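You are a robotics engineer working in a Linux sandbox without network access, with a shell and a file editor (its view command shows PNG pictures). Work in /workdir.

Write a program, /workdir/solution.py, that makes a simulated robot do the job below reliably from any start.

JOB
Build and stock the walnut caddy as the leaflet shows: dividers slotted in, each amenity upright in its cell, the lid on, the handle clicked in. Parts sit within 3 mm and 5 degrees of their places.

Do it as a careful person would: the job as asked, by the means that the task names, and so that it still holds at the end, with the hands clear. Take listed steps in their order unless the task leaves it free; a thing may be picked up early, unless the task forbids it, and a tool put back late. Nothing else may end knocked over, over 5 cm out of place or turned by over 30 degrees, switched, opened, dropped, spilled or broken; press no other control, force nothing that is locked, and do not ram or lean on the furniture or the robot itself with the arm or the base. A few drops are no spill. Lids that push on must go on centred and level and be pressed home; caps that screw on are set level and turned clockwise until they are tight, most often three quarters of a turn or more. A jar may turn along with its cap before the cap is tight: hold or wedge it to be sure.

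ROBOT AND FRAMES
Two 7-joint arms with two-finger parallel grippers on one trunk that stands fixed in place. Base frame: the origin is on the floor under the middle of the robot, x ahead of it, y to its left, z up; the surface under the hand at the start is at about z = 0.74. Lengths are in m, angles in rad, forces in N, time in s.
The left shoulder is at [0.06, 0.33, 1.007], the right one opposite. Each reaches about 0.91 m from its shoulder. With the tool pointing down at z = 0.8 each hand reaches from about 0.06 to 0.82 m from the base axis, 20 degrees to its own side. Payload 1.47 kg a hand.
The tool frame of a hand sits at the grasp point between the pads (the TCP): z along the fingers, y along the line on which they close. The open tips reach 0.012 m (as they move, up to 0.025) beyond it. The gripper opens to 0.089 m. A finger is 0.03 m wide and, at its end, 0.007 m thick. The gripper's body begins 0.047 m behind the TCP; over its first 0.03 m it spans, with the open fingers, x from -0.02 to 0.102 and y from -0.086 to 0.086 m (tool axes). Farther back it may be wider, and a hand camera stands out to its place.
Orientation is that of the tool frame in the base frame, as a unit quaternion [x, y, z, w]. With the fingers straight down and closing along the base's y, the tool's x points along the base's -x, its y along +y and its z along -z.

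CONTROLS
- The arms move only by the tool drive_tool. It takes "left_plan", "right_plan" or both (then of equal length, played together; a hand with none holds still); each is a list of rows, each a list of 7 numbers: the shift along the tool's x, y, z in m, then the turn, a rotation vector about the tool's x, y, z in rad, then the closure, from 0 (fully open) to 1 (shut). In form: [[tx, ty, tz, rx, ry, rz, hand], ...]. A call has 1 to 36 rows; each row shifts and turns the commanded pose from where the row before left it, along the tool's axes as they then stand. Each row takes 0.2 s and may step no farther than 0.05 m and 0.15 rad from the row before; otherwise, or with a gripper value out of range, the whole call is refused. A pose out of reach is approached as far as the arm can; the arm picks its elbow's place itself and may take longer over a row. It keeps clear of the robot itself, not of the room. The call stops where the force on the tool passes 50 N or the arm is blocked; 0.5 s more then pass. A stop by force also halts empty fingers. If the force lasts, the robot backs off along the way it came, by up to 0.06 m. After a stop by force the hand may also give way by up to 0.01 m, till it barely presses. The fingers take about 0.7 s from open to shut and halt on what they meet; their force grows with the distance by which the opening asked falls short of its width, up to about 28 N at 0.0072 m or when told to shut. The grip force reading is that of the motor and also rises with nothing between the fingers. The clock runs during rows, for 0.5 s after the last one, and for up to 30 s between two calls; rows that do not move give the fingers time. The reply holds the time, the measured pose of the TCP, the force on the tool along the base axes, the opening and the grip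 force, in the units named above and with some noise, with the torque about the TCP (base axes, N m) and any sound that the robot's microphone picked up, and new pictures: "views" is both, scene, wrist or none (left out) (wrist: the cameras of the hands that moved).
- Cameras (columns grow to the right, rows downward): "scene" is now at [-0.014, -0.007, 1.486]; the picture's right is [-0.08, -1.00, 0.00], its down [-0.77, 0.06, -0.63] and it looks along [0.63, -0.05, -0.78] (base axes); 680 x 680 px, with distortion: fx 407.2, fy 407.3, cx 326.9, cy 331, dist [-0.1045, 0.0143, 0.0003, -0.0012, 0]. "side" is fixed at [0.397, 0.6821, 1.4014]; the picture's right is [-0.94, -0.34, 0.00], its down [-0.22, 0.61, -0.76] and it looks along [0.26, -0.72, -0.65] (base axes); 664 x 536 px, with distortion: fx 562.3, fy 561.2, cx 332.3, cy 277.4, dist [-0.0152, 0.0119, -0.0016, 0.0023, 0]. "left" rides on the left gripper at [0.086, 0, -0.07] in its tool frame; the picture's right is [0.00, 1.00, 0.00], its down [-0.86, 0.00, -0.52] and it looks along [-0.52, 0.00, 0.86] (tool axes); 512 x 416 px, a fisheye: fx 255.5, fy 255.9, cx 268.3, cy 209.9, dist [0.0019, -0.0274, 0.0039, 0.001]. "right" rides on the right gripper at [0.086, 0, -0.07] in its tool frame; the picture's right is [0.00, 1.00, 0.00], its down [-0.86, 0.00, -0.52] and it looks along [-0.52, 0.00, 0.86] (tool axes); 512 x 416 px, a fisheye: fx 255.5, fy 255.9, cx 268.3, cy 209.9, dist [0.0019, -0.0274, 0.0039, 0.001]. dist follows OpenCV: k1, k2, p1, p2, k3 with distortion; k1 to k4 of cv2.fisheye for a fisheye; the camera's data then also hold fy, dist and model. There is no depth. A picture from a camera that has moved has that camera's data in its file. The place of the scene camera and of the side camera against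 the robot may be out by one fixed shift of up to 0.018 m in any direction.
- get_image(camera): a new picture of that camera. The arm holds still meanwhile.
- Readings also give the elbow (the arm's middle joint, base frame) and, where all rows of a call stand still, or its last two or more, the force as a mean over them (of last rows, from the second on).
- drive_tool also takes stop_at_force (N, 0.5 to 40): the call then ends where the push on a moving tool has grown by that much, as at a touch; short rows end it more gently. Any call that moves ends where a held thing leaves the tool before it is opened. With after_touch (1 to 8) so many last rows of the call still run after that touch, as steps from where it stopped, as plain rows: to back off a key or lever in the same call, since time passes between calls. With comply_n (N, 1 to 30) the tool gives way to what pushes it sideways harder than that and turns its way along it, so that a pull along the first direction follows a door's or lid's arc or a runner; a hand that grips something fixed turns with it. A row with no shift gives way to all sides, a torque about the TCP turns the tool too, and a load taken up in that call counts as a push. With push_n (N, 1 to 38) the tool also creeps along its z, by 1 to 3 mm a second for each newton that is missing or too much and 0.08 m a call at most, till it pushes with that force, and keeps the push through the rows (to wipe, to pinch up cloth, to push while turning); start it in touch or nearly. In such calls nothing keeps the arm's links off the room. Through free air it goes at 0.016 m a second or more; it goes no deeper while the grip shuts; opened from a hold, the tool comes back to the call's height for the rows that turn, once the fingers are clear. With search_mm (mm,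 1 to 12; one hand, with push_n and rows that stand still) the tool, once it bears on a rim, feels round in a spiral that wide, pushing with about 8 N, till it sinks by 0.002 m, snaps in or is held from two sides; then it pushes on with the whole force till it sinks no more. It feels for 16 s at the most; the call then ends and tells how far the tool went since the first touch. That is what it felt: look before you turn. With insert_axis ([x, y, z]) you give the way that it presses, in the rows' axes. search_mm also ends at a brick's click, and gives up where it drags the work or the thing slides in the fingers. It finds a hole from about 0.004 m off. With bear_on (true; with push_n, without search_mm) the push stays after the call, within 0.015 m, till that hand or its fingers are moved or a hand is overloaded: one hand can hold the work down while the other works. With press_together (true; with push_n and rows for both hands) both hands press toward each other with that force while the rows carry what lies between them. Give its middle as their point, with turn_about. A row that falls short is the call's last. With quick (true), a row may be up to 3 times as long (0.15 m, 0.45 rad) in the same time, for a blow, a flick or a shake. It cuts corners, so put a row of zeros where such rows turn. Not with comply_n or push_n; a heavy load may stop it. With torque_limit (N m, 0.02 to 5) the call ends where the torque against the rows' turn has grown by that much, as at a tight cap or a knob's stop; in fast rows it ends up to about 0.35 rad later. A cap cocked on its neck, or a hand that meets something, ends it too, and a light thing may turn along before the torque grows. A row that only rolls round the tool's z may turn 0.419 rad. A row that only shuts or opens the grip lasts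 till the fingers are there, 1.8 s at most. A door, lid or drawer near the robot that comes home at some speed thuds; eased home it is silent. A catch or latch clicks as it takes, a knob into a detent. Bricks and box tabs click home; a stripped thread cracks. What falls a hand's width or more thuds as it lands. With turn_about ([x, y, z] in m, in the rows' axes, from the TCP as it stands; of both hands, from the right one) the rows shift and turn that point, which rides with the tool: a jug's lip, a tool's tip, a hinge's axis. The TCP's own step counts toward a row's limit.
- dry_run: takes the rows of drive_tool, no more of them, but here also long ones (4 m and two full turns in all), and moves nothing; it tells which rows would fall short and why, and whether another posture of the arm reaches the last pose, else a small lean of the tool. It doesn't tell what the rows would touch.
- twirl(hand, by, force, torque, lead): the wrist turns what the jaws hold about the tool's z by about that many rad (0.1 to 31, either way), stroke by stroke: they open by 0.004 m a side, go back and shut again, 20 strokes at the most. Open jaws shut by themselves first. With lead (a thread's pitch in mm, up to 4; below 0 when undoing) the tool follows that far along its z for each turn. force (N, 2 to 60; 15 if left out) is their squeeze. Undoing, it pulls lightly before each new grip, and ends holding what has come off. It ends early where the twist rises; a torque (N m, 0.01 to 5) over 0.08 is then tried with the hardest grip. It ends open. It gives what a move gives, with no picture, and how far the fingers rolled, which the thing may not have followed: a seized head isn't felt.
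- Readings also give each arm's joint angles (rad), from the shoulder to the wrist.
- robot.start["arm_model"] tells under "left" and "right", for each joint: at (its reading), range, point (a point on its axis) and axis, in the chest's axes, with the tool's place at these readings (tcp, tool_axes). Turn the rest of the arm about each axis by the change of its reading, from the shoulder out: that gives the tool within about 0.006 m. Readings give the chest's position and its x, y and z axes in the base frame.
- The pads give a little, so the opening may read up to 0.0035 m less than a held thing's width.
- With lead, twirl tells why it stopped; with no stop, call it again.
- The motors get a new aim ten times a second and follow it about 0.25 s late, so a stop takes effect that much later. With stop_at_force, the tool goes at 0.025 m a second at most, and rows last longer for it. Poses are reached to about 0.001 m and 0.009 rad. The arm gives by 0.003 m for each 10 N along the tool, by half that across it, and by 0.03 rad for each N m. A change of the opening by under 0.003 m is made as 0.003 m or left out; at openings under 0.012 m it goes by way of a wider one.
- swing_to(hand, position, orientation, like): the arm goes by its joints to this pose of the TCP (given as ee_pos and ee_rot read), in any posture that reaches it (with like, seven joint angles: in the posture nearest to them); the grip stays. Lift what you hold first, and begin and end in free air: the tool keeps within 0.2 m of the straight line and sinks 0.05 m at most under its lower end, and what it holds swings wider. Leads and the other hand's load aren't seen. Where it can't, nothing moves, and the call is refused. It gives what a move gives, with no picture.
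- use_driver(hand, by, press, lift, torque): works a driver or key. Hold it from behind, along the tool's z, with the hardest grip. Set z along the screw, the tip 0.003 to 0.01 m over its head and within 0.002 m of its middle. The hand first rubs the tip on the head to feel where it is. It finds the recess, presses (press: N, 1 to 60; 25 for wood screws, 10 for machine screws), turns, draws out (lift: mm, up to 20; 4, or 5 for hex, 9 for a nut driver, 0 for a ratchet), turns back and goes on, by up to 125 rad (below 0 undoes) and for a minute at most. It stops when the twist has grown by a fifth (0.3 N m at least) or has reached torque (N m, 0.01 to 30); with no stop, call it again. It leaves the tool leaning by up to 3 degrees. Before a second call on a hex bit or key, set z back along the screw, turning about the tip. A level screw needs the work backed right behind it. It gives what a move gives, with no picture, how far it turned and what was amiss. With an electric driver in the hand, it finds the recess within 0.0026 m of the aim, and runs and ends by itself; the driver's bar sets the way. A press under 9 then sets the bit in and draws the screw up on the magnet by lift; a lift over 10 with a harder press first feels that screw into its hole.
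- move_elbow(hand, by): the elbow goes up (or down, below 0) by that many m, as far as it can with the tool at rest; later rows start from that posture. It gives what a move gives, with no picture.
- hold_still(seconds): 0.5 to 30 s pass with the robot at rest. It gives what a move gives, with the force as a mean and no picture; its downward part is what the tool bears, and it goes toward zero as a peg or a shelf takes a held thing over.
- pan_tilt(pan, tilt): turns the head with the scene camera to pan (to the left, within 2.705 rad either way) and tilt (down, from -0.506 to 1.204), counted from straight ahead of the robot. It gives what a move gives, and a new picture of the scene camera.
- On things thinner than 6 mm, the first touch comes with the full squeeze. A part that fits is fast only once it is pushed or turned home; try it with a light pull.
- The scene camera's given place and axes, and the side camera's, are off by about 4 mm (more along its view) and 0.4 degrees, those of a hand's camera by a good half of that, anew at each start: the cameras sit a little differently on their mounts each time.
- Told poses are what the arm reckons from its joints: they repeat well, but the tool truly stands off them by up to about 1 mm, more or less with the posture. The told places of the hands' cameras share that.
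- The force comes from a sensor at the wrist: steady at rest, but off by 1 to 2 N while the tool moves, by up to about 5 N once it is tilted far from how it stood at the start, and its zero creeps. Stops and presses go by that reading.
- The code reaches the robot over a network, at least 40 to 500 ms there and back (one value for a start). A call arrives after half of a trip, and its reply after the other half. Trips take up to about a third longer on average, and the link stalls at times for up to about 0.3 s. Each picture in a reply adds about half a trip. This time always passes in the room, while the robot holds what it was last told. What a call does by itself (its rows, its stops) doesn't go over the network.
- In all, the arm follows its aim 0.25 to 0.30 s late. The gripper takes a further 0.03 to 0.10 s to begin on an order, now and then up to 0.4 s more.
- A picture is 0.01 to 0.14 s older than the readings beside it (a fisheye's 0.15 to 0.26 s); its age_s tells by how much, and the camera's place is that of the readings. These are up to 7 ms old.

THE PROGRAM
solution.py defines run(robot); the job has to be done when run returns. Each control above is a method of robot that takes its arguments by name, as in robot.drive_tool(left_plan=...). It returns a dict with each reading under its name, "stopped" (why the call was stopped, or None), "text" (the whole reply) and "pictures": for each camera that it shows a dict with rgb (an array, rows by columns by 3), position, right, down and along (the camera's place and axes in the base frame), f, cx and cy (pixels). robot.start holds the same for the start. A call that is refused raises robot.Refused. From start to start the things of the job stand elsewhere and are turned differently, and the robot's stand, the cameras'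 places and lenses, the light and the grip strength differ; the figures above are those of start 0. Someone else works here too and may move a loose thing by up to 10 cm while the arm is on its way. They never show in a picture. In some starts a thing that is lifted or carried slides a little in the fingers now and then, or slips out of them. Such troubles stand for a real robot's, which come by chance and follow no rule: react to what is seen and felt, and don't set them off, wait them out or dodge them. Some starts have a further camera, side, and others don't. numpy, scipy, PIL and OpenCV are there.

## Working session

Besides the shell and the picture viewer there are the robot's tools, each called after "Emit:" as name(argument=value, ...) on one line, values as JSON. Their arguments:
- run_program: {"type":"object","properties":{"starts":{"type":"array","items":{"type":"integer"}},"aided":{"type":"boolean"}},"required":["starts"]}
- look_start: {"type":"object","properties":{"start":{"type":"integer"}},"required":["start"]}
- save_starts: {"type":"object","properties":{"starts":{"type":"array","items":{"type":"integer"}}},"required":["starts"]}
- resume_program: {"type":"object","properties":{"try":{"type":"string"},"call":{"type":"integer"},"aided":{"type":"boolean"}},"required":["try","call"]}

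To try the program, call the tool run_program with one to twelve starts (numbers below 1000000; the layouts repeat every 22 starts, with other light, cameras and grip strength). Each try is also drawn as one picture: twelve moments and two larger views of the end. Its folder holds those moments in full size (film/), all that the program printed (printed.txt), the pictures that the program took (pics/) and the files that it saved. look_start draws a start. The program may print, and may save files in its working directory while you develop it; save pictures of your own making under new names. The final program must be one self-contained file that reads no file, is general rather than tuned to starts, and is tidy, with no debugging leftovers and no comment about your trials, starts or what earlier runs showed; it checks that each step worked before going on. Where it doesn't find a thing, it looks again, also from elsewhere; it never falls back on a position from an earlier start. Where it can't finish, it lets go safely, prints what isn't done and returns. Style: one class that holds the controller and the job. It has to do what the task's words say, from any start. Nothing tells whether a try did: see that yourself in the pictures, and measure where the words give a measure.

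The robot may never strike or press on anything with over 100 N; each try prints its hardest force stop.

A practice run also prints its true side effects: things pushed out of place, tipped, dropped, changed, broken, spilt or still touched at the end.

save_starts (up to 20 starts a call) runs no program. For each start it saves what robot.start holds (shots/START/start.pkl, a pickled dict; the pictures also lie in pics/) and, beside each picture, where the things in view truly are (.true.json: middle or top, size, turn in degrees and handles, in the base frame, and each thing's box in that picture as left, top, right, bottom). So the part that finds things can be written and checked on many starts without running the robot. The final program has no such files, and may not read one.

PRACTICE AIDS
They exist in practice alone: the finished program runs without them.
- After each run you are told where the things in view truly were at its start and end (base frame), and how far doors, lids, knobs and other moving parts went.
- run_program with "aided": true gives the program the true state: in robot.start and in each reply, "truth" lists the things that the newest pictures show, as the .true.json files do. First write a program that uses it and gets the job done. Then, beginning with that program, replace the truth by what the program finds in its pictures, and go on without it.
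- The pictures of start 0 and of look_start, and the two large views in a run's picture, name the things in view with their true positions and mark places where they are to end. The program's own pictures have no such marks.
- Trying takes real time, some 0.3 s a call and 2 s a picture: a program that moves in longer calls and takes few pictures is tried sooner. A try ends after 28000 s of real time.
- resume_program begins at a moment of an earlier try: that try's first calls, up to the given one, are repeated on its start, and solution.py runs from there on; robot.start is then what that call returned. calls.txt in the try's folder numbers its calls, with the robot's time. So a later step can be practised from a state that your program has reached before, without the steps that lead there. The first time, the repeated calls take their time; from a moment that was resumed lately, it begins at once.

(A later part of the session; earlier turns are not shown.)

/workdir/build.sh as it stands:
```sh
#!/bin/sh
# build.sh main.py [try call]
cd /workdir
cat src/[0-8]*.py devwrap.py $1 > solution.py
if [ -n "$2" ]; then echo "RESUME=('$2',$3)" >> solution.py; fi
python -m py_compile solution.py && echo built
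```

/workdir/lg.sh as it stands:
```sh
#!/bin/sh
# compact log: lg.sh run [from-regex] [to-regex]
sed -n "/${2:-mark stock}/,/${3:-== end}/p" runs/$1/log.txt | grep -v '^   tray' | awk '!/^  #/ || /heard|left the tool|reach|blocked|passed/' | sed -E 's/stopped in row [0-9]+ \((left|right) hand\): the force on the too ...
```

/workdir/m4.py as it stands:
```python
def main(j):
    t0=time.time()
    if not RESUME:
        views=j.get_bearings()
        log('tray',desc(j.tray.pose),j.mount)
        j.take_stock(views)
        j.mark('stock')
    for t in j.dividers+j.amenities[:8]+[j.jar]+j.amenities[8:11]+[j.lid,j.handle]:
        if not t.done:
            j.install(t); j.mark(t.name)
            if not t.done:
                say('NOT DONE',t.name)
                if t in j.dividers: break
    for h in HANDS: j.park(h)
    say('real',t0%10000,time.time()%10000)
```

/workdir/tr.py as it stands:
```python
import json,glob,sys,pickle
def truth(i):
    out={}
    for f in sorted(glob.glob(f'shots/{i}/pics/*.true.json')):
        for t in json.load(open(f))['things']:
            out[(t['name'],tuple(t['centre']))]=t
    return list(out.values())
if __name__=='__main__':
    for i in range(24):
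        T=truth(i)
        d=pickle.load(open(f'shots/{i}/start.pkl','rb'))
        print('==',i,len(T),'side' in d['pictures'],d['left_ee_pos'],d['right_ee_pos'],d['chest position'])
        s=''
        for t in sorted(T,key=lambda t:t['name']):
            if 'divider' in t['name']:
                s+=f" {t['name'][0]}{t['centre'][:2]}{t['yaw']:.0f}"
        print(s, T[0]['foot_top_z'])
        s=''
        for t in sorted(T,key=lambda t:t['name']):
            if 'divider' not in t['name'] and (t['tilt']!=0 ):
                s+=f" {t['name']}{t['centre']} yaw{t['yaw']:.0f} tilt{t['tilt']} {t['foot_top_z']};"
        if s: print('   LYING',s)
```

```bash
cd /workdir && cat src/55_look.py src/60_plan.py
```

```text
    # ------------------------------------------------------------ looking

    def look(self, hand):
        reply = self.robot.get_image(camera=hand)
        self.reading.update(reply)
        view = make_view(hand, reply["pictures"][hand], self.tool_pose(hand), self.gap(hand))
        view.frame = view.told @ pose(self.mount[hand][:3], turn(self.mount[hand][3:]))
        if hand in self.table_colour:
            classify(view, self.table_colour[hand])
        return view

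    def look_from(self, hand, poses, enough=99):
        """Pictures from those of the poses that the hand can get to."""
        views = []
        for goal in poses:
            if len(views) < enough and overreach(self.arms[hand], goal) < -0.015 \
                    and self.room([goal], OPEN, self.solids(hand)) > 0.025 and self.enter(hand, [goal], OPEN):
                views.append(self.look(hand))
        return views

    def look_at(self, hand, point, yaws, lean=0.25):
        """One picture of a point, taken along the first of these bearings that the hand can."""
        poses = [aimed(point, yaw, lean + extra, distance) for distance in (0.2, 0.26, 0.33)
                 for extra in (0, 0.3) for yaw in yaws]
        return self.look_from(hand, poses, 1)

    def survey(self, hand):
        """Pictures of this hand's half of the table from high up."""
        arm = self.arms[hand]
        spots = ((0.40, 0.42), (0.66, 0.36), (0.62, 0.12), (0.38, 0.08))
        views = self.look_from(hand, [overhead(arm, x, y * side_of(arm)) for x, y in spots])
        if hand not in self.table_colour:
            self.table_colour[hand] = table_tone(views, TABLE_HEIGHT)
            for view in views:
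                classify(view, self.table_colour[hand])
        return views

    def screen_for(self, thing, views):
        for view in views:
            screen(view, self.solids(view.hand, without=thing)[len(self.tops):])

    def find_tray(self, views):
        self.screen_for(self.tray, views)
        for x, y, yaw in likely_spots(views, self.tray, [0.58, 0, TABLE_HEIGHT + 0.035])[:2]:
            frame = pose((x, y, TABLE_HEIGHT + MAT), turn(Z * yaw))
            frame, score = climb(views, self.tray, frame, 4 * MM, 2 * DEG)
            if score > 0.3:
                self.tray.pose = frame
                return
        raise RuntimeError("the tray is not to be seen")

    def calibrate(self, hand, views):
        """Looks at the tray from all round to learn how the camera sits on this hand."""
        arm, centre = self.arms[hand], self.tray.pose[:3, 3]
        side, poses = side_of(arm), []
        outward = azimuth(arm, centre)
        for yaw, lean, height in ((0.5, 0.45, 0.18), (0.5, 0, 0.17), (1.6, 0, 0.14), (2.2, -0.3, 0.19),
                                  (3.0, 0, 0.17), (3.7, 0, 0.14), (4.7, 0, 0.17)):
            goal = tool(centre + Z * height, outward + side * yaw, lean)
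            goal = shifted(goal, -goal[:3, 2] * [0.1, 0.1, 0] - goal[:3, 0] * [0.02, 0.02, 0])
            while overreach(arm, goal) > -0.025:
                goal = shifted(goal, turn(Z * outward) @ X * -0.01)
            poses.append(goal)
        views = views + self.look_from(hand, poses)
        self.screen_for(self.tray, views)
        slack = [0.01, 0.01, 2 * MM, 1e-5, 1e-5, 0.05]
        frame, support, self.mount[hand] = fit_edges(
            views, self.tray.shape, self.tray.pose, slack, reaches=(9, 7, 6, 5, 4, 3, 2, 1.5, 1.5),
            mount=self.mount[hand])
        if support < 0.6:
            raise RuntimeError(f"the {hand} camera does not agree with the tray's outline")
        self.tray.pose = frame
        return views

    def furnish(self):
        self.station = self.tray.pose
        self.tops, self.fixtures = (placed(solids, self.station) for solids in workbench())

    def get_bearings(self):
        self.park("left")
        views = {hand: self.survey(hand) for hand in ("right", "left")}
        self.find_tray(views["left"] + views["right"])
        self.furnish()
        for hand in HANDS:
            views[hand] = self.calibrate(hand, views[hand])
        self.furnish()
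        return views["left"] + views["right"]

    # ------------------------------------------------------------ finding things

    def levels(self, x, y):
        """Heights of what a loose thing may rest on near here."""
        base, spot = self.station[2, 3], np.array([[x, y, self.station[2, 3] - MAT / 2]])
        local = apply(invert(self.tops[1].frame), spot)[0]
        beyond = (np.abs(local) - self.tops[1].half)[:2].max()
        found = [base] * bool(beyond < 0.03) + [base - MAT] * bool(beyond > -0.03)
        if (np.abs(apply(invert(self.tray.pose), spot)[0]) < self.tray.shape.half)[:2].all():
            found = [base + FLOOR, base + RIM]
        return found

    def trials(self, thing, views):
        """Rough poses of a thing anywhere on the table or the tray, the likeliest first."""
        shape, base = thing.shape, self.station[:3, 3]
        slices = [(base + [0.03, 0, {"handle": 0.136, "lid": 0.002}.get(shape.kind, 0.016)], (0.33, 0.6), 5),
                  (self.tray.pose[:3, 3] + Z * (RIM + 6 * MM), (0.1, 0.12), 2)]
        reach, found = 0.01 if shape.symmetry == 2 else 0.02, []
        for centre, *extent in slices:
            for x, y, yaw in likely_spots(views, thing, centre, *extent):
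                near = best_views(views, np.array([x, y, centre[2]]))
                offsets = lattice(x + spread(reach, reach / 3), y + spread(reach, reach / 3), self.levels(x, y))
                middle = offsets.mean(0)
                for frame in resting_poses(shape, yaw):
                    scores = agreement(near, thing, shifted(frame, middle), offsets - middle, 60)
                    found.append((scores.max(), shifted(frame, offsets[scores.argmax()])))
        found.sort(key=lambda trial: -trial[0])
        return [frame for score, frame in found[:5] if score > 0.7 * found[0][0] > 0]

    def find(self, thing, views):
        """Searches for a thing in these views. Tells whether it was found."""
        self.screen_for(thing, views)
        shape, others = thing.shape, self.solids(views[0].hand, without=thing)
        trials = self.trials(thing, views) + ([] if thing.guess is None else [thing.guess])
        trials = [(best_views(views, apply(frame, shape.middle)), thing, frame) for frame in trials]
        fits = [refine(*trial) for trial in trials]
        if max([score for _, score in fits], default=0) < 1.15:
            fits += [refine_freely(*trial) for trial in trials[:2]]
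        fits = [fit for fit in fits if clearance(apply(fit[0], shape.cloud), others) > -5 * MM
                and clearance(apply(fit[0], [shape.middle]), others) > 2 * MM]
        frame, thing.score = max(fits, key=lambda fit: fit[1], default=(thing.guess, 0))
        log("   find", thing.name, len(views), desc(frame), round(thing.score, 2))
        thing.guess, thing.pose = frame, frame if thing.score > FOUND else None
        return thing.pose is not None

    def close_views(self, point):
        """Pictures of a place on the table from two sides."""
        hand = HANDS[bool(point[1] < 0)]
        point = np.array([*point[:2], TABLE_HEIGHT + 0.035])
        outward, side = azimuth(self.arms[hand], point), side_of(self.arms[hand])
        return [view for yaws in ([0.4, 0.7], [1.5, 1.2, 0.9])
                for view in self.look_at(hand, point, outward + side * np.array(yaws))]

    def locate(self, thing):
        """Looks for a thing from near where it may be, and over the whole table in between."""
        for _ in range(3):
            views = [] if thing.guess is None else self.close_views(apply(thing.guess, thing.shape.middle))
            if views and self.find(thing, views):
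                return True
            self.find(thing, views + self.survey("left") + self.survey("right"))
            thing.pose = None
        return False

    def take_stock(self, views):
        """Finds every loose thing, the strongly coloured ones first."""
        for thing in sorted(self.things[1:], key=lambda t: t.shape.solids[0].colour in PALE):
            if self.find(thing, views) and thing.shape.symmetry == 2:
                self.fixtures += placed(holder(thing.shape), thing.pose)
        for group in (self.dividers[:2], self.dividers[2:]):
            found = [thing for thing in group if thing.pose is not None]
            poses = sorted((thing.pose for thing in found), key=lambda f: np.linalg.norm((f - self.station)[:3, 3]))
            for thing, frame in zip(found, poses):
                thing.pose = frame

    def track(self, thing, views):
        """Corrects a thing's pose by these views. Tells whether it is about where it was."""
        self.screen_for(thing, views)
        near, far = settle(views, thing, thing.pose), refine(views, thing, thing.pose)
        frame, thing.score = far if far[1] > near[1] + 0.05 else near
        log("   track", thing.name, desc(frame), round(thing.score, 2), "moved", ((frame - thing.pose)[:3, 3] / MM).round(1))
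        if thing.score > CONFIRMED:
            thing.pose = frame
        else:
            self.lose(thing)
        return thing.pose is not None

    def sight_tray(self, view):
        """The tray's pose as one picture shows it, or None."""
        self.screen_for(self.tray, [view])
        slack = [3 * MM, 3 * MM, 0.5 * MM, 1e-5, 1e-5, 0.02]
        frame, support, _ = fit_edges([view], self.tray.shape, self.tray.pose, slack)
        log("   tray", view.hand, desc(frame), round(support, 2))
        return frame if support > 0.5 else None

    def follow_tray(self, view):
        """Takes the tray, with all that is in it, to be where this picture shows it."""
        frame = self.sight_tray(view)
        if frame is not None:
            change = frame @ invert(self.tray.pose)
            for thing in self.things:
                if thing.done and not thing.hand:
                    thing.pose = change @ thing.pose
            self.tray.pose = frame
        return frame is not None

    # ------------------------------------------------------------ planning transfers

    def options(self, thing, sources, targets):
        """Every hand, hold and pair of poses by which a thing might go, each with a first cost."""
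        found = []
        for hand, hold in product(HANDS, thing.shape.holds):
            ends = [[end for end in (make_end(self.arms[hand], hold, *pair) for pair in pairs) if end]
                    for pairs in (sources, targets)]
            for source, target in product(*ends):
                cost = hold.cost + source.cost + target.cost + 0.15 * abs(source.winding - target.winding)
                if abs(source.winding - target.winding) < 2.9:
                    found.append(Record(hand=hand, hold=hold, source=source, target=target, cost=cost))
        return found

    def plan(self, thing, goals):
        """The easiest transfer of a thing to one of these poses, or None."""
        shape, solids = thing.shape, self.solids("left", without=thing)
        sources = [(frame, 0.0) for frame in alike(shape, thing.pose)]
        if shape.kind == "divider":
            sources += [(frame @ pose(rotation=turn(X * a * DEG)), 1.0) for frame, _ in sources for a in (-4, 4)]
        targets = [(frame, 0.0) for goal in goals for frame in alike(shape, goal)]
        queue = [(option.cost, k, False, option) for k, option in enumerate(self.options(thing, sources, targets))]
        heapq.heapify(queue)
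        tries = 0
        while queue and tries < 25:
            cost, k, measured, option = heapq.heappop(queue)
            ends = (option.source, option.target)
            if measured:
                tries += 1
                if self.complete(thing, option, solids):
                    return option
            elif all(self.room_at(end, option.hold.width + SNUG, solids) > 0.8 * MM for end in ends):
                cost += sum(max(0.0, 1 - end.room / (8 * MM)) ** 2 for end in ends)
                heapq.heappush(queue, (cost, k, True, option))
        return None

    def room_at(self, end, gap, solids):
        """Clearance of the gripper on its way down to a hold."""
        if end.room is None:
            end.room = self.room([shifted(end.tool, Z * h) for h in (0, 0.02, 0.045)], gap, solids)
        return end.room

    def complete(self, thing, option, solids):
        """Adds the whole path and the opening to an option. Tells whether the arm can follow it."""
        arm, width = self.arms[option.hand], option.hold.width
        start, end = option.source.tool, option.target.tool
        way = self.route(start, end, width, solids, apply(invert(option.hold.tool), thing.shape.cloud))
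        if way is None:
            return False
        descent = [shifted(start, Z * h) for h in (0, 0.02, 0.045)]
        option.gap = next((width + extra for extra in (0.022, 0.014)
                           if self.room(descent, width + extra, solids) > 5 * MM), width + SNUG)
        option.path = [hover(arm, start), *way, hover(arm, end)]
        return self.entry(option.hand, option.path, option.gap) is not None

    def free_spots(self, thing):
        """Clear places on the table in front of the mat, those that suit both arms first."""
        height = self.station[2, 3] - MAT
        solids = self.solids("left", without=thing)[1:]
        spots = [np.array([x, y, height]) for x, y in lattice(np.arange(0.32, 0.44, 0.03), spread(0.3, 0.05))]
        rooms = [clearance(np.array([spot + Z * 0.01]), solids, enough=0.1) for spot in spots]
        costs = [abs(spot[1]) + abs(spot[0] - 0.38) - 6 * room for spot, room in zip(spots, rooms)]
        return [spots[k] for k in np.argsort(costs) if rooms[k] > 0.05]

    def plan_detour(self, thing):
        """A transfer to a clear place from where the thing is easier to take: upright if it can be."""
        spots = self.free_spots(thing)[:3]
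        upright = [[pose(spot, turn(Z * a * DEG)) for a in (0, 30, 60)[:3 if thing.shape.kind == "carton" else 1]]
                   for spot in spots]
        lying = [[shifted(frame, spot) for frame in lying_poses(thing.shape, np.arange(90, 271, 30))]
                 for spot in spots]
        return next(filter(None, (self.plan(thing, goals) for goals in upright + lying)), None)
```

```bash
cd /workdir && cat src/65_carry.py src/70_job.py; cat dev.py; cat plantest.py; ls runs
```

```text
    # ------------------------------------------------------------ picking and putting down

    def pick(self, thing, plan):
        """Takes hold of a thing after a last look at it. Tells whether the hand has it."""
        hand, hold, before = plan.hand, plan.hold, thing.pose
        if not self.enter(hand, plan.path, plan.gap) or not self.track(thing, [self.look(hand)]):
            return False
        goal = thing.pose @ invert(before) @ plan.source.tool
        if np.linalg.norm((goal - plan.source.tool)[:3, 3]) > 5 * MM:
            return False
        self.drive(hand, [shifted(goal, Z * 0.03)])
        if self.feel_to(hand, goal, 6):
            self.set_gap(hand, hold.width - CARTON_SQUEEZE if thing.shape.kind == "carton" else 0)
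            log("   grip", self.gap(hand), self.reading[hand + "_finger_force"], self.force(hand))
            if self.holds(hand, hold.width):
                miss = (invert(self.tool_pose(hand)) @ goal)[:3, 3]
                thing.hand, thing.width = hand, hold.width
                thing.grip = shifted(invert(hold.tool), miss * [1, 0, 1])
                return True
            self.set_gap(hand, plan.gap)
        self.drive(hand, [plan.path[0]], step=0.015)
        self.lose(thing)
        return False

    def carry(self, thing, goal):
        """Takes a held thing up and over to just above a pose."""
        hand, end = thing.hand, goal @ invert(thing.grip)
        way = self.route(self.aim[hand], end, self.gap(hand), self.solids(hand), apply(thing.grip, thing.shape.cloud))
        return (way is not None and self.drive(hand, way[1:2], step=0.012)
                and self.drive(hand, way[2:3], step=0.025, angle=0.1))

    def sight_load(self, thing, views):
        """How a held thing sits between the pads in these views."""
        self.screen_for(thing, views)
        here = self.tool_pose(thing.hand)
        slack = [3 * MM, 0.5 * MM, 3 * MM, 0.01, 0.05, 0.01] if thing is not self.handle else [3 * MM] * 3 + [0.04, 0.02, 0.01]
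        frame, support, _ = fit_edges(views, thing.shape, here @ thing.grip, slack, here[:3, :3])
        change = invert(here) @ frame @ invert(thing.grip)
        log("   load", views[0].hand, "shift", ((apply(invert(here) @ frame, thing.shape.middle) - apply(thing.grip, thing.shape.middle)) / MM).round(1),
              "turn", (turn_between(np.eye(4), change) / DEG).round(1), round(support, 2), round(merit(views, thing, frame, support), 2))
        return invert(here) @ frame

    def side_view(self, thing):
        """A picture of a held thing over the tray from the other hand, aligned by the tray."""
        hand = other_hand(thing.hand)
        across = heading(thing.pose[:3, 1] * np.sign(thing.pose[0, 1] - side_of(self.arms[hand]) * thing.pose[1, 1]))
        yaws = sorted(-side_of(self.arms[hand]) * np.array([45, 30, 60, 15, 75]) * DEG,
                      key=lambda yaw: abs(abs(yaw - across) - 40 * DEG))
        views = self.look_at(hand, apply(thing.pose, [0, 0, 0.01]), yaws, lean=0.4)
        for view in views:
            seen = self.sight_tray(view)
            if seen is not None:
                view.frame = self.tray.pose @ invert(seen) @ view.frame
        return views

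    def height_over(self, thing, target):
        return thing.pose[2, 3] - target[2, 3]

    def tool_for(self, thing, target, height):
        return shifted(target, Z * height) @ invert(thing.grip)

    def feel_in(self, thing, target, depth, spacing=0.0):
        """Lowers a held thing into an opening this deep; where it meets the rim, it tries round about."""
        hand = thing.hand
        around = [turn(Z * a * DEG) @ X * spacing for a in (0, 180, 60, 240, 120, 300)] if spacing else []
        for offset in [0 * X, *around]:
            trial = shifted(target, offset)
            if self.drive(hand, [self.tool_for(thing, trial, depth + 5 * MM)], step=0.012):
                self.feel_to(hand, self.tool_for(thing, trial, -3 * MM), 4, 2 * MM if spacing else 3 * MM)
            if not thing.hand:
                return False
            log("   in", (offset / MM).round(1), ((thing.pose - target)[:3, 3] / MM).round(1))
            if self.height_over(thing, target) < 0.4 * depth:
                return True
        return False

    def press_lid(self, target):
        hand = self.lid.hand
        for force in (10, 35):
            self.feel_to(hand, shifted(self.aim[hand], -Z * 0.4 * MM * force), force, 1.5 * MM)
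            if self.lid.hand and self.height_over(self.lid, target) < 1.2 * MM:
                return True
        return False

    def click_handle(self):
        """Pushes the handle down its sockets. Tells whether it then stands a light pull."""
        hand = self.handle.hand
        for force in (20, 37):
            self.feel_to(hand, shifted(self.aim[hand], -Z * 0.017), force, 1.5 * MM)
            self.drive(hand, [self.tool_pose(hand)], step=3 * MM)
            fast = not self.feel_to(hand, shifted(self.aim[hand], Z * 5 * MM), 3, MM)
            log("   click", force, fast)
            if fast or not self.handle.hand:
                return bool(self.handle.hand)
        return False

    def slot_in(self, thing, target):
        """Dips one end of a divider into its groove, levels it and pushes it down."""
        hand, half = thing.hand, thing.shape.half[0]
        slope = 5 * MM / half
        for across, way in ((0, 1), (0, -1), (1, 1), (-1, -1), (1, -1), (-1, 1)):
            trial = target @ pose((-1.3 * MM * way, across * MM, 0), turn(Y * slope * way))
            if self.drive(hand, [self.tool_for(thing, trial, 0.039)], step=0.01, angle=0.03) \
                    and self.feel_to(hand, self.tool_for(thing, trial, 0.030), 3, MM):
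                self.feel_to(hand, shifted(self.aim[hand], target[:3, 0] * way * 2.6 * MM), 3, 0.5 * MM)
                corner = apply(self.aim[hand] @ thing.grip, X * half * way)
                level = shifted(turned(self.aim[hand], -target[:3, 1] * slope * way, corner), -Z * 2 * MM)
                if thing.hand and self.feel_to(hand, level, 4, MM):
                    self.feel_to(hand, shifted(level, -Z * 0.027), 12, 2 * MM)
            if not thing.hand:
                return False
            log("   slot", across, way, ((thing.pose - target)[:3, 3] / MM).round(1))
            if self.height_over(thing, target) < 2 * MM:
                return True
        return False

    def let_go(self, hand):
        """Opens the fingers a little and draws them up clear of what they held."""
        thing = self.load(hand)
        if thing:
            thing.hand = None
            self.set_gap(hand, max(thing.width + SNUG - 2 * MM, 0.014))
        self.drive(hand, [hover(self.arms[hand], self.aim[hand])], step=0.015)

    def seat(self, thing, target):
        """Brings a held thing down to a pose in the way that its kind needs. Tells whether it got there."""
        if thing.shape.kind == "divider":
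            return self.slot_in(thing, target)
        if thing is self.handle:
            return self.feel_in(thing, target, RIM - HANDLE_SEAT, 1.8 * MM) and self.click_handle()
        if thing is self.lid:
            return self.feel_in(thing, target, 7 * MM, 1.3 * MM) and self.press_lid(target)
        return self.feel_in(thing, target, RIM - FLOOR)

    def put(self, thing, plan):
        """Takes a held thing to the plan's end, lets go and looks where it stands."""
        hand, target, seated = plan.hand, plan.target.frame, False
        for attempt in range(3):
            if seated or not thing.hand or not self.carry(thing, target):
                break
            view, tray = self.look(hand), self.tray.pose
            if plan.direct:
                self.follow_tray(view)
                target = self.tray.pose @ invert(tray) @ target
            if attempt or thing.shape.symmetry == 2:
                thing.grip = self.sight_load(thing, self.side_view(thing))
            else:
                self.sight_load(thing, [view])
            seated = self.seat(thing, target)
        self.let_go(hand)
        if seated:
            thing.pose = at_height(thing.pose, target[2, 3])
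            view = self.look(hand)
            if plan.direct:
                self.follow_tray(view)
            self.track(thing, [view])
        elif thing.pose is not None:
            self.lose(thing)

    # ------------------------------------------------------------ the job

    def goal(self, thing):
        return self.jar.pose @ pose(Z * LID_SEAT) if thing is self.lid else self.tray.pose @ thing.place

    def is_home(self, thing):
        offset, angle = misfit(thing.shape, thing.pose, self.goal(thing))
        log("   misfit", thing.name, round(offset / MM, 1), round(angle / DEG, 1))
        return offset < 2 * MM and angle < 3 * DEG

    def install(self, thing):
        """Brings one thing to its place, from wherever it is or gets to."""
        for _ in range(8):
            if thing.pose is None and not self.locate(thing):
                return
            thing.done = self.is_home(thing)
            if thing.done:
                return
            plan = self.plan(thing, [self.goal(thing)])
            direct = plan is not None
            plan = plan or self.plan_detour(thing)
            if plan is None:
                return
            plan.direct = direct
            log(" plan", thing.name, direct, pd(plan))
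            if self.pick(thing, plan):
                self.put(thing, plan)
import glob,json,pickle,os,sys,time
for _f in sorted(glob.glob('/workdir/src/[0-4]*.py')): exec(compile(open(_f).read(),_f,'exec'))
np.set_printoptions(precision=4,suppress=True,linewidth=200)
MOUNT=pose([0.086,0,-0.07],Rotation.from_matrix(np.array([[0,1,0],[-0.8556,0,-0.5176],[-0.5176,0,0.8556]]).T).as_matrix())
def loadview(f,gap=0.0888,err=None):
    d=json.load(open(f+'.json')); d['rgb']=cv2.imread(f+'.png')[...,::-1].copy()
    v=make_view(f.split('_')[-1],d,None,gap); v.tool=v.told@invert(MOUNT); v.name=f; v.rgb=d['rgb']
    if err is not None: v.frame=v.told@pose(err[:3],turn(err[3:]))
    return v
def canvas(v,scale=2,gamma=0.7):
    im=255*(np.clip(v.image,0,255)/255.)**gamma
    return cv2.resize(im.astype(np.uint8),None,fx=scale,fy=scale,interpolation=cv2.INTER_CUBIC)
def dots(im,v,P,scale=2,col=(255,255,0),r=8):
    for u in (project(v,P)+0.5)*scale-0.5:
        cv2.circle(im,(int(round(u[0]*16)),int(round(u[1]*16))),r,col,-1,cv2.LINE_AA,4)
    return im
def show(ims,out='/workdir/v/a.png',cols=2,rot=False):
    ims=[cv2.rotate(i,cv2.ROTATE_180) if rot else i for i in ims]
    while len(ims)%cols: ims.append(ims[0]*0)
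    cv2.imwrite(out,np.vstack([np.hstack(ims[i:i+cols]) for i in range(0,len(ims),cols)])[...,::-1])
def desc(T):
    if T is None: return 'None'
    z=T[:3,2]; return '[%.4f %.4f %.4f] tilt %.1f az %.0f yaw %.1f'%(*T[:3,3],np.degrees(np.arccos(np.clip(z[2],-1,1))),np.degrees(heading(z)),np.degrees(heading(T[:3,0])))
def pd(p):
    if p is None: return 'None'
    f=lambda e:'(sl%.0f w%.1f r%.1f)'%(np.degrees(np.arccos(np.clip(-e.tool[2,2],-1,1))),e.winding,e.room*1000)
    return '%s %s>%s c%.1f g%.0f'%(p.hand[0],f(p.source),f(p.target),p.cost,(p.gap-p.hold.width)*1000)
def true_pose(t,sh):
    R=turn(Z*t['yaw']*DEG)@turn(X*t['tilt']*DEG)
    if sh.kind=='carton' and t['tilt']>45: R=turn(Z*t['yaw']*DEG)@turn(Y*t['tilt']*DEG)
    return pose(np.array(t['centre'])-R@sh.middle,R)
_src=''.join(open(_f).read() for _f in sorted(glob.glob('/workdir/src/[5-8]*.py')))
open('/workdir/v/_cls.py','w').write(_src); exec(compile(_src,'/workdir/v/_cls.py','exec'))
def fresh(i=0): return CaddyBuilder(Record(start=pickle.load(open(f'/workdir/shots/{i}/start.pkl','rb'))))
def adopt(j,st):
    """take a pickled state over into a job made by the present code"""
    for k,v in st.items():
        if k in ('reading','arms','aim','asked_gap','mount','table_colour','parked','station'): setattr(j,k,v)
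    for a,b in zip(j.things,st['things']):
        for k in vars(a):
            if k not in ('name','shape','place') and hasattr(b,k): setattr(a,k,getattr(b,k))
    if j.station is not None:
        j.tops,j.fixtures=(placed(s,j.station) for s in workbench())
        j.fixtures+=[Record(**{**vars(s),'colour':'wood'}) for s in st['fixtures'][4:] if not s.round]
def loadrun(run,state=None):
    M=pickle.load(open(f'/workdir/runs/{run}/metas.pkl','rb'))
    j=fresh(); adopt(j,M['state'] if state is None else pickle.load(open(f'/workdir/runs/{run}/state_{state:03d}.pkl','rb'))); j.metas=M['metas']; j.run=run
    files={h:[f[:-5] for f in sorted(glob.glob(f'/workdir/runs/{run}/pics/*_{h}.json'),key=lambda f:int(os.path.basename(f).split('_')[0])) if '/000_' not in f] for h in HANDS}
    def view(n):
        m=j.metas[n]; ks=[k for k in j.metas if j.metas[k]['hand']==m['hand']]; fs=files[m['hand']]
        if len(fs)>=len(ks): f=fs[ks.index(n)-len(ks)]
        else:
            d=[np.linalg.norm(np.array(json.load(open(f+'.json'))['position'])-(m['tool']@MOUNT)[:3,3])+1e-6*abs(i-ks.index(n)) for i,f in enumerate(fs)]
            if min(d)>0.002: return None
            f=fs[int(np.argmin(d))]
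        v=loadview(f,m['gap'],j.mount[m['hand']]); v.tool=m['tool']; v.n=n; classify(v,j.table_colour[m['hand']]); return v
    j.view=view
    return j
def overlay(j,v,scale=1,things=None):
    im=canvas(v,scale)
    for t in things or j.things:
        if t.pose is None: continue
        j.screen_for(t,[v]); p,_=outline(t.shape,t.pose,v.frame[:3,3]); dots(im,v,p[unblocked(v,p,project(v,p))][::(2 if scale==1 else 1)],scale,r=6)
    im=cv2.rotate(im,cv2.ROTATE_180); cv2.putText(im,str(v.n),(5,20),0,0.7,(0,255,255),2); return im
def crop(j,v,t,frame=None,r=(40,40),s=5,pal=None,over=True,at=None,gamma=0.7):
    frame=t.pose if frame is None else frame
    u=project(v,apply(frame,t.shape.middle if at is None else at)); j.screen_for(t,[v]); im=canvas(v,s,gamma)
    if pal:
        px=lattice(np.arange(v.image.shape[0]*1.),np.arange(v.image.shape[1]*1.))[:,::-1]
        im=cv2.resize(np.uint8(255*np.dstack([likeness(v,list(COLOURS).index(c),px).reshape(v.image.shape[:2]) for c in pal]).clip(0,1)),None,fx=s,fy=s,interpolation=cv2.INTER_NEAREST)
    if over:
        p,_=outline(t.shape,frame,v.frame[:3,3]); dots(im,v,p[unblocked(v,p,project(v,p))],s,r=14,col=(255,0,255))
    im=cv2.getRectSubPix(im,(2*r[0]*s,2*r[1]*s),(float(u[0]*s),float(u[1]*s)))
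    im=cv2.rotate(im,cv2.ROTATE_180); cv2.putText(im,str(v.n),(5,20),0,0.7,(0,255,255),2); return im
def at_view(j,n):
    """set the job's things as they were believed at picture n"""
    for t,(p,h,g) in zip(j.things,j.metas[n]['things']):
        if t is j.handle and p is not None and j.run<'016': p=p@pose(-Z*0.008)
        t.pose,t.hand,t.grip=p,h,g
    return j.view(n)
log=print
from dev import *
from tr import truth
def scene(i,flip=False):
    st=pickle.load(open(f'shots/{i}/start.pkl','rb')); j=CaddyBuilder(Record(start=st)); T=truth(i)
    ld=min([t for t in T if t['name']=='long divider'],key=lambda t:t['centre'][0])['centre']; j.tray.pose=pose([ld[0]-0.122,ld[1]+0.02,0.752]); j.furnish()
    for t in sorted(T,key=lambda t:t['centre'][0]+t['centre'][1]):
        th=next(x for x in j.things if x.pose is None and t['name'].startswith(x.name)); F=true_pose(t)
        if t['tilt']>45:
            c=np.array(t['centre'])
            if (F[:3,2]@(c-j.tops[1].frame[:3,3])<0)!=flip: F=turned(F,Z*np.pi,c)
            F=shifted(F,Z*(0.74-apply(F,th.shape.cloud)[:,2].min()))
        th.pose=F
    j.handle.pose=pose(j.tray.pose[:3,3]+[0.197,0.18,0.008],turn(Z*np.pi/2))
    j.lid.pose=pose([j.tray.pose[0,3]-0.163,j.tray.pose[1,3]+0.22,0.74]); j.jar.pose=pose([j.tray.pose[0,3]-0.15,j.tray.pose[1,3]-0.195,0.74])
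    for t in j.dividers+[j.handle]: j.fixtures+=placed(holder(t.shape),t.pose if t is not j.handle else shifted(t.pose,0*Z))
    return j
def pd(p):
    f=lambda e:'(sl%.0f w%.1f r%.1f)'%(np.degrees(np.arccos(-e.tool[2,2])),e.winding,e.room*1000)
    return '%s %s>%s c%.1f g%.0f'%(p.hand[0],f(p.source),f(p.target),p.cost,(p.gap-p.hold.width)*1000)
if __name__=='__main__':
  for i in map(int,sys.argv[1:]):
    j=scene(i); print('== layout',i)
    for t in j.dividers+j.amenities+[j.lid,j.handle]:
        goal=j.jar.pose@pose(Z*0.039) if t is j.lid else j.tray.pose@t.place
        s='';t0=time.time()
        for k in range(4):
            p=j.plan(t,[goal]); direct=p is not None
            p=p or j.plan_detour(t)
            if p is None: s+=' FAIL'; break
            s+=' | '+pd(p); t.pose=p.target.frame
            if direct: break
        else: s+=' LOOP'
        t.pose=goal
        print('  %-14s %.1fs'%(t.name,time.time()-t0),s)
003_start12
004_start0
005_start0
006_start0
007_start0
008_start14
009_start0
010_start11
010_start4
010_start9
011_start9
012_start9
013_start9
014_start9
015_start9
016_start11
016_start5
016_start7
016_start9
```

```bash
cd /workdir && ./build.sh m4.py && cat ev.py | head -30; cat tr.py; cat samples.py | head -60
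```

```text
built
from dev import *
import dev
dev.log=lambda *a:None
for run in sys.argv[1:]:
    j=loadrun(run); ns=list(j.metas); first=next(n for n in ns if j.metas[n]['things'][1][0] is not None)
    at_view(j,first); V=[j.view(n) for n in ns if n<first]; out=[]
    for t in j.things[1:]:
        if t.pose is None or 'divider' in t.name and not any(t is d for d in j.dividers[1:3]): continue
        if t.shape.solids[0].colour not in PALE+('wood','brass','red','pink'): continue
        true=t.pose; t.guess=None; t.pose=None; j.find(t,V); s=t.score; e=misfit(t.shape,t.guess,true)
        orig=j.trials; c=apply(true,t.shape.middle)
        ls=dev.likely_spots; dev.likely_spots=lambda *a:[p for p in ls(*a) if np.hypot(p[0]-c[0],p[1]-c[1])>0.06]
        t.guess=None; j.find(t,V); dev.likely_spots=ls
        out.append('%s %.2f(%.1f,%.0f)/%.2f'%(t.name[:6],s,e[0]*1000,e[1]/DEG,t.score)); t.pose=true
    print(run,' '.join(out)); out=[]
    for a,b in zip(ns,ns[1:]):
        for i,t in enumerate(j.things):
            A,B=j.metas[a]['things'][i],j.metas[b]['things'][i]
            if A[1] and not B[1] and B[0] is not None and abs(np.linalg.det(B[0])-1)<1e-4:
                v=at_view(j,b); j.track(t,[v]); s=t.score
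                F=t.pose if t.pose is not None else t.guess; keep=j.things[i]
                o=''
                if t.shape.symmetry>2:
                    t.pose=shifted(F,[-0.052 if F[0,3]>j.tray.pose[0,3]-0.02 else -0.09,0,0]); j.track(t,[v]); o='/%.2f'%t.score
                out.append('%s %.2f%s'%(t.name[:6],s,o))
    print('   put',' '.join(out))
import json,glob,sys,pickle
def truth(i):
    out={}
    for f in sorted(glob.glob(f'shots/{i}/pics/*.true.json')):
        for t in json.load(open(f))['things']:
            out[(t['name'],tuple(t['centre']))]=t
    return list(out.values())
if __name__=='__main__':
    for i in range(24):
        T=truth(i)
        d=pickle.load(open(f'shots/{i}/start.pkl','rb'))
        print('==',i,len(T),'side' in d['pictures'],d['left_ee_pos'],d['right_ee_pos'],d['chest position'])
        s=''
        for t in sorted(T,key=lambda t:t['name']):
            if 'divider' in t['name']:
                s+=f" {t['name'][0]}{t['centre'][:2]}{t['yaw']:.0f}"
        print(s, T[0]['foot_top_z'])
        s=''
        for t in sorted(T,key=lambda t:t['name']):
            if 'divider' not in t['name'] and (t['tilt']!=0 ):
                s+=f" {t['name']}{t['centre']} yaw{t['yaw']:.0f} tilt{t['tilt']} {t['foot_top_z']};"
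        if s: print('   LYING',s)
from dev import *
def collect(j,v,table,S,cap=150):
    rays,shown,shape=pixel_rays(v.lens,*v.image.shape[:2]); screen(v,[]); eye=v.frame[:3,3]; rays=rays@v.frame[:3,:3].T
    sol=j.fixtures[:1]+j.fixtures[4:]+[s for t in j.things if t.pose is not None for s in placed(t.shape.solids,t.pose)]
    lab=np.array([s.colour for s in sol]+['none'],object)
    d0,w0=cast(eye,rays,sol); d1,w1=cast(eye,rays,sol,2.5*MM); d2,w2=cast(eye,rays,sol,-1.2*MM)
    ok=(v.depth.ravel()>0.2)&(lab[w0]==lab[w1])&(lab[w0]==lab[w2])
    t=balanced(v,table); px=lattice(np.arange(1.0,v.image.shape[0]+1,3),np.arange(1.0,v.image.shape[1]+1,3))[:,::-1]
    val=lookup(t,px); L=lab[w0]
    g=eye+rays*((0.74-eye[2])/rays[:,2])[:,None]
    L[(w1<0)&(rays[:,2]<0)&(g[:,0]>0.25)&(g[:,0]<0.9)&(np.abs(g[:,1])<0.62)]='table'
    for c in set(L[ok])-{'none'}:
        x=val[ok&(L==c)]; S.setdefault(c,[]).append(x[np.random.permutation(len(x))[:cap*(4 if c=='table' else 1)]])
def shots():
    from tr import truth
    S={}
    for i in range(24):
        j=fresh(i); T=truth(i); ld=min([t for t in T if t['name']=='long divider'],key=lambda t:t['centre'][0])['centre']; j.tray.pose=pose([ld[0]-0.122,ld[1]+0.02,0.752]); j.furnish()
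        for t in T:
            th=next(x for x in j.things if x.pose is None and t['name'].startswith(x.name)); th.pose=true_pose(t,th.shape)
        j.handle.pose=shifted(j.tray.pose,[0.197,0.18,0])@pose(rotation=turn(Z*np.pi/2))
        for cam in HANDS:
            v=loadview(f'shots/{i}/pics/000_{cam}'); table=table_tone([v],0.74)
            fit_edges([v],j.tray.shape,j.tray.pose,[1e-6]*6,reaches=(5,4,3,2),mount=np.zeros(6))
            collect(j,v,table,S,400)
    pickle.dump({k:np.vstack(v) for k,v in S.items()},open('v/S_shots.pkl','wb'))
def run(name,last=9999):
    j=loadrun(name); S={}; ns=list(j.metas)
    first=next(n for n in ns if j.metas[n]['things'][1][0] is not None)
    for n in ns:
        if n>last: break
        at_view(j,max(n,first)); v=j.view(n)
        if v is None or j.tray.pose[2,2]<0.9999 or abs(np.linalg.det(j.tray.pose)-1)>1e-4: continue
        if any(t.pose is None for t in j.things) and n>first: continue
        collect(j,v,j.table_colour[v.hand],S)
    print(name,{k:sum(map(len,v)) for k,v in S.items()})
    pickle.dump({k:np.vstack(v) for k,v in S.items()},open(f'v/S_{name}.pkl','wb'))
if __name__=='__main__':
    for a in sys.argv[1:]:
        shots() if a=='shots' else run(*[int(x) if x.isdigit() else x for x in a.split(':')])
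```

Emit:
run_program(starts=[31,27,25])

```text
start 31: the program ran to its end; ended at 1659 s after 728 calls; force stops 4, the hardest at 74 N; side effects: none; picture: runs/017_start31/film.png
truly, at the start (base frame, m): long divider middle [0.68, 0.035, 0.767], turned -90.0 degrees; long divider middle [0.718, 0.035, 0.767], turned -90.0 degrees; short divider middle [0.605, 0.345, 0.767], turned 0.0 degrees; short divider middle [0.605, 0.3, 0.767], turned 0.0 degrees; short divider middle [0.605, 0.255, 0.767], turned 0.0 degrees; mouth rinse middle [0.759, -0.287, 0.798], turned 115.0 degrees; hair balm middle [0.731, -0.128, 0.798], turned -95.0 degrees; bath foam middle [0.684, -0.279, 0.798], turned 9.0 degrees; hand cream middle [0.755, -0.196, 0.798], turned 0.0 degrees; sewing kit carton middle [0.585, -0.303, 0.785], turned 178.0 degrees; shoe sponge carton middle [0.631, -0.209, 0.785], turned -43.0 degrees; cotton buds carton middle [0.569, -0.2, 0.785], turned -87.0 degrees; shaving foam carton middle [0.65, -0.128, 0.785], turned -82.0 degrees; face scrub pot middle [0.464, -0.221, 0.775], turned 30.0 degrees; body butter pot middle [0.404, -0.091, 0.763], turned 111.0 degrees; foot soak pot middle [0.569, -0.128, 0.775], turned -90.0 degrees
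truly, at the end (base frame, m): long divider middle [0.549, 0.071, 0.777], turned -78.0 degrees; long divider middle [0.599, 0.082, 0.777], turned -78.0 degrees; short divider middle [0.563, 0.127, 0.777], turned 12.0 degrees; short divider middle [0.574, 0.077, 0.777], turned 12.0 degrees; short divider middle [0.585, 0.026, 0.777], turned 12.0 degrees; mouth rinse middle [0.603, 0.168, 0.808], turned 172.0 degrees; hair balm middle [0.619, 0.118, 0.808], turned -68.0 degrees; bath foam middle [0.633, 0.07, 0.808], turned 57.0 degrees; hand cream middle [0.644, 0.019, 0.808], turned 24.0 degrees; sewing kit carton middle [0.556, 0.158, 0.795], turned -79.0 degrees; shoe sponge carton middle [0.569, 0.106, 0.795], turned 10.0 degrees; cotton buds carton middle [0.583, 0.056, 0.795], turned -82.0 degrees; shaving foam carton middle [0.594, 0.007, 0.795], turned -76.0 degrees; face scrub pot middle [0.511, 0.149, 0.785], turned 69.0 degrees; body butter pot middle [0.522, 0.098, 0.785], turned 122.0 degrees; foot soak pot middle [0.534, 0.048, 0.785], turned -66.0 degrees
NOT DONE handle
real 3554.5862770080566 5345.62403011322

start 27: the program ran to its end; ended at 772 s after 372 calls; force stops 0; side effects: none; picture: runs/017_start27/film.png
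truly, at the start (base frame, m): long divider middle [0.68, 0.035, 0.767], turned -90.0 degrees; long divider middle [0.718, 0.035, 0.767], turned -90.0 degrees; short divider middle [0.605, 0.345, 0.767], turned 0.0 degrees; short divider middle [0.605, 0.3, 0.767], turned 0.0 degrees; short divider middle [0.605, 0.255, 0.767], turned 0.0 degrees; mouth rinse middle [0.767, -0.26, 0.798], turned 0.0 degrees; hair balm middle [0.749, -0.131, 0.798], turned -87.0 degrees; bath foam middle [0.623, -0.38, 0.756], turned -1.0 degrees; hand cream middle [0.731, -0.2, 0.798], turned -65.0 degrees; sewing kit carton middle [0.569, -0.272, 0.785], turned -97.0 degrees; shoe sponge carton middle [0.647, -0.214, 0.785], turned 143.0 degrees; cotton buds carton middle [0.569, -0.2, 0.785], turned -87.0 degrees; shaving foam carton middle [0.626, -0.151, 0.785], turned -103.0 degrees; face scrub pot middle [0.398, -0.136, 0.763], turned -129.0 degrees; body butter pot middle [0.403, -0.231, 0.763], turned -145.0 degrees; foot soak pot middle [0.569, -0.128, 0.775], turned -90.0 degrees
truly, at the end (base frame, m): long divider middle [0.532, 0.055, 0.777], turned -90.0 degrees; long divider middle [0.584, 0.055, 0.777], turned -90.0 degrees; short divider middle [0.558, 0.107, 0.777], turned 0.0 degrees; short divider middle [0.557, 0.055, 0.777], turned 0.0 degrees; short divider middle [0.558, 0.003, 0.777], turned 0.0 degrees; mouth rinse middle [0.61, 0.133, 0.808], turned 30.0 degrees; hair balm middle [0.61, 0.082, 0.808], turned -73.0 degrees; bath foam middle [0.61, 0.029, 0.808], turned 128.0 degrees; hand cream middle [0.611, -0.023, 0.808], turned -50.0 degrees; sewing kit carton middle [0.558, 0.134, 0.795], turned 0.0 degrees; shoe sponge carton middle [0.558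, 0.082, 0.795], turned 180.0 degrees; cotton buds carton middle [0.559, 0.029, 0.795], turned -90.0 degrees; shaving foam carton middle [0.558, -0.022, 0.795], turned -90.0 degrees; face scrub pot middle [0.506, 0.138, 0.785], turned -105.0 degrees; body butter pot middle [0.508, 0.084, 0.785], turned -115.0 degrees; foot soak pot middle [0.508, 0.03, 0.785], turned -75.0 degrees
real 3554.3213489055634 4280.409762144089

start 25: the program ran to its end; ended at 1218 s after 608 calls; force stops 0; side effects: none; picture: runs/017_start25/film.png
truly, at the start (base frame, m): long divider middle [0.68, 0.035, 0.767], turned -90.0 degrees; long divider middle [0.718, 0.035, 0.767], turned -90.0 degrees; short divider middle [0.605, 0.345, 0.767], turned 0.0 degrees; short divider middle [0.605, 0.3, 0.767], turned 0.0 degrees; short divider middle [0.605, 0.255, 0.767], turned 0.0 degrees; mouth rinse middle [0.731, -0.272, 0.798], turned -110.0 degrees; hair balm middle [0.749, -0.129, 0.798], turned -131.0 degrees; bath foam middle [0.648, -0.29, 0.798], turned 3.0 degrees; hand cream middle [0.731, -0.2, 0.798], turned -65.0 degrees; sewing kit carton middle [0.569, -0.272, 0.785], turned -97.0 degrees; shoe sponge carton middle [0.65, -0.2, 0.785], turned -92.0 degrees; cotton buds carton middle [0.573, -0.207, 0.785], turned 47.0 degrees; shaving foam carton middle [0.65, -0.128, 0.785], turned -82.0 degrees; face scrub pot middle [0.401, -0.152, 0.763], turned 158.0 degrees; body butter pot middle [0.394, -0.283, 0.759], turned -91.0 degrees; foot soak pot middle [0.569, -0.128, 0.775], turned -90.0 degrees
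truly, at the end (base frame, m): long divider middle [0.527, 0.05, 0.777], turned -75.0 degrees; long divider middle [0.577, 0.064, 0.777], turned -75.0 degrees; short divider middle [0.539, 0.107, 0.777], turned 15.0 degrees; short divider middle [0.552, 0.057, 0.777], turned 15.0 degrees; short divider middle [0.565, 0.007, 0.777], turned 15.0 degrees; mouth rinse middle [0.571, 0.135, 0.809], turned -63.0 degrees; hair balm middle [0.584, 0.083, 0.808], turned -92.0 degrees; bath foam middle [0.614, 0.047, 0.808], turned 48.0 degrees; hand cream middle [0.618, -0.004, 0.808], turned -32.0 degrees; sewing kit carton middle [0.526, 0.133, 0.795], turned 15.0 degrees; shoe sponge carton middle [0.542, 0.08, 0.798], turned -78.0 degrees; cotton buds carton middle [0.56, 0.033, 0.795], turned 104.0 degrees; shaving foam carton middle [0.566, -0.014, 0.795], turned -74.0 degrees; face scrub pot middle [0.482, 0.118, 0.785], turned -125.0 degrees; body butter pot middle [0.494, 0.065, 0.785], turned -26.0 degrees; foot soak pot middle [0.507, 0.019, 0.785], turned -63.0 degrees
NOT DONE handle
real 3554.732839822769 4780.189071178436
```

```bash
cd /workdir && ls runs | tail -4 && ./lg.sh 017_start27 'mark shaving foam' | head -80
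```

```text
016_start9
017_start25
017_start27
017_start31
== mark shaving foam call 265 t567 cpu 42
   misfit cream jar 94.1 0.0
 plan cream jar True r (sl0 w0.7 r18.9)>(sl0 w0.9 r5.8) c0.1 g22
   track cream jar [0.4753 -0.1113 0.7514] tilt 0.1 yaw 0.0 1.0 moved [ 0.   0.5 -0. ]
   grip 0.038 27.9 [ 0.2  0.5 -0.9]
   load right shift [ 0.2  0.2 -0.8] turn [ 0.3 -0.7  0. ] 0.57 0.92
   in [0. 0. 0.] [ 0.6  0.7 -0.3]
   track cream jar [0.5060 -0.0225 0.7615] tilt 0.3 yaw -15.1 0.78 moved [-0.6  0.2  0. ]
   misfit cream jar 0.8 0.3
== mark cream jar call 278 t589 cpu 42
   misfit face scrub 292.3 0.1
 plan face scrub True l (sl0 w0.7 r30.0)>(sl0 w0.7 r7.7) c0.0 g22
   track face scrub [0.3991 -0.1368 0.7385] tilt 0.1 yaw -0.0 0.99 moved [ 1.7  1.  -0. ]
   grip 0.038 27.6 [ 0.3  0.  -0.1]
   load left shift [ 0.3 -0.2 -0.1] turn [-0.2  1.4  0. ] 0.52 0.9
   in [0. 0. 0.] [-0.1 -0.8 -1. ]
   track face scrub [0.5042 0.1315 0.7616] tilt 0.1 yaw 14.8 1.04 moved [-1.8 -0.7  0. ]
   misfit face scrub 2.2 0.1
 plan face scrub True l (sl0 w0.7 r7.6)>(sl0 w0.7 r7.7) c0.0 g22
   track face scrub [0.5042 0.1315 0.7616] tilt 0.1 yaw 14.8 1.04 moved [0.  0.1 0. ]
   grip 0.0375 27.6 [ 0.5  0.1 -0.2]
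   load left shift [-1.3 -0.   1.6] turn [ 0.2  1.3 -0. ] 0.56 0.92
   in [0. 0. 0.] [ 0.1 -0.4 -0.1]
   track face scrub [0.5054 0.1324 0.7617] tilt 0.2 yaw 14.8 1.04 moved [-0.3 -0.2  0. ]
   misfit face scrub 0.7 0.2
== mark face scrub call 306 t638 cpu 43
   misfit body butter 330.8 0.1
 plan body butter True r (sl0 w0.8 r30.0)>(sl0 w0.7 r1.6) c0.1 g22
   track body butter [0.4027 -0.2316 0.7398] tilt 0.0 yaw -0.0 1.08 moved [0.2 1.  0. ]
   grip 0.038 28.0 [ 0.2  0.1 -0.7]
   load right shift [ 0.3  0.  -0.1] turn [ 0.3 -0.9  0. ] 0.53 0.99
   in [0. 0. 0.] [1.3 1.  0.1]
   track body butter [0.5074 0.0814 0.7615] tilt 0.3 yaw 0.1 0.98 moved [-0.1  0.1 -0. ]
   misfit body butter 1.5 0.3
== mark body butter call 321 t667 cpu 44
   misfit foot soak 170.0 0.2
 plan foot soak True r (sl0 w0.6 r21.9)>(sl0 w0.7 r1.6) c0.1 g22
   track foot soak [0.5685 -0.1288 0.7512] tilt 0.2 yaw -0.0 0.72 moved [-0.7  0.6  0. ]
   grip 0.0375 27.3 [ 0.1  0.1 -1.2]
   load right shift [ 0.5  0.1 -1. ] turn [-0.2 -0.4  0. ] 0.5 0.61
   in [0. 0. 0.] [ 1.   0.4 -0.3]
   track foot soak [0.5079 0.0291 0.7613] tilt 0.1 yaw -0.2 0.79 moved [ 0.5  0.6 -0. ]
   misfit foot soak 1.8 0.1
== mark foot soak call 334 t691 cpu 45
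   misfit lid 276.6 0.3
 plan lid True l (sl0 w0.7 r14.0)>(sl0 w0.7 r7.0) c0.1 g22
   track lid [0.4528 0.2452 0.7511] tilt 0.0 yaw 0.0 1.0 moved [-0.5  0.8  0. ]
   grip 0.0147 27.6 [ 0.3  0.1 -0.3]
   load left shift [ 0.2  0.  -1. ] turn [ 0.  -1.5  0. ] 0.52 0.6
   in [0. 0. 0.] [ 0.2 -0.2 -0.6]
   track lid [0.5071 -0.0225 0.7989] tilt 0.5 yaw -0.2 0.86 moved [0.6 0.3 0. ]
   misfit lid 1.0 0.3
== mark lid call 350 t720 cpu 45
   misfit handle 267.1 0.1
 plan handle True l (sl12 w1.7 r30.0)>(sl12 w2.1 r30.0) c0.6 g22
   track handle [0.7556 0.2344 0.7515] tilt 0.2 yaw 89.9 1.01 moved [-0.2  0.3 -0. ]
   grip 0.0173 27.5 [ 0.5  0.2 -0.1]
   load right shift [-0.1  0.3  0.9] turn [-0.  -0.   0.1] 0.82 1.04
   in [0. 0. 0.] [ 0.5 -0.5  0.4]
  #364 t755 drive l [0.5572, 0.0536, 0.9099]  F [-3.2, 1.8, 1.1] gap 0.0173 28.0 STOP heard: snap | STOP [1.145, 0.318, -0.654, 1.944, 0.122, 0.752, -
   click 20 True
   track handle [0.5588 0.0530 0.7656] tilt 0.3 yaw 89.8 0.85 moved [ 0.1 -0.8  0. ]
   misfit handle 1.8 0.3
== mark handle call 369 t761 cpu 46
real 3554.3213489055634 4280.409762144089
== end 372 771.7 46.024084841
```

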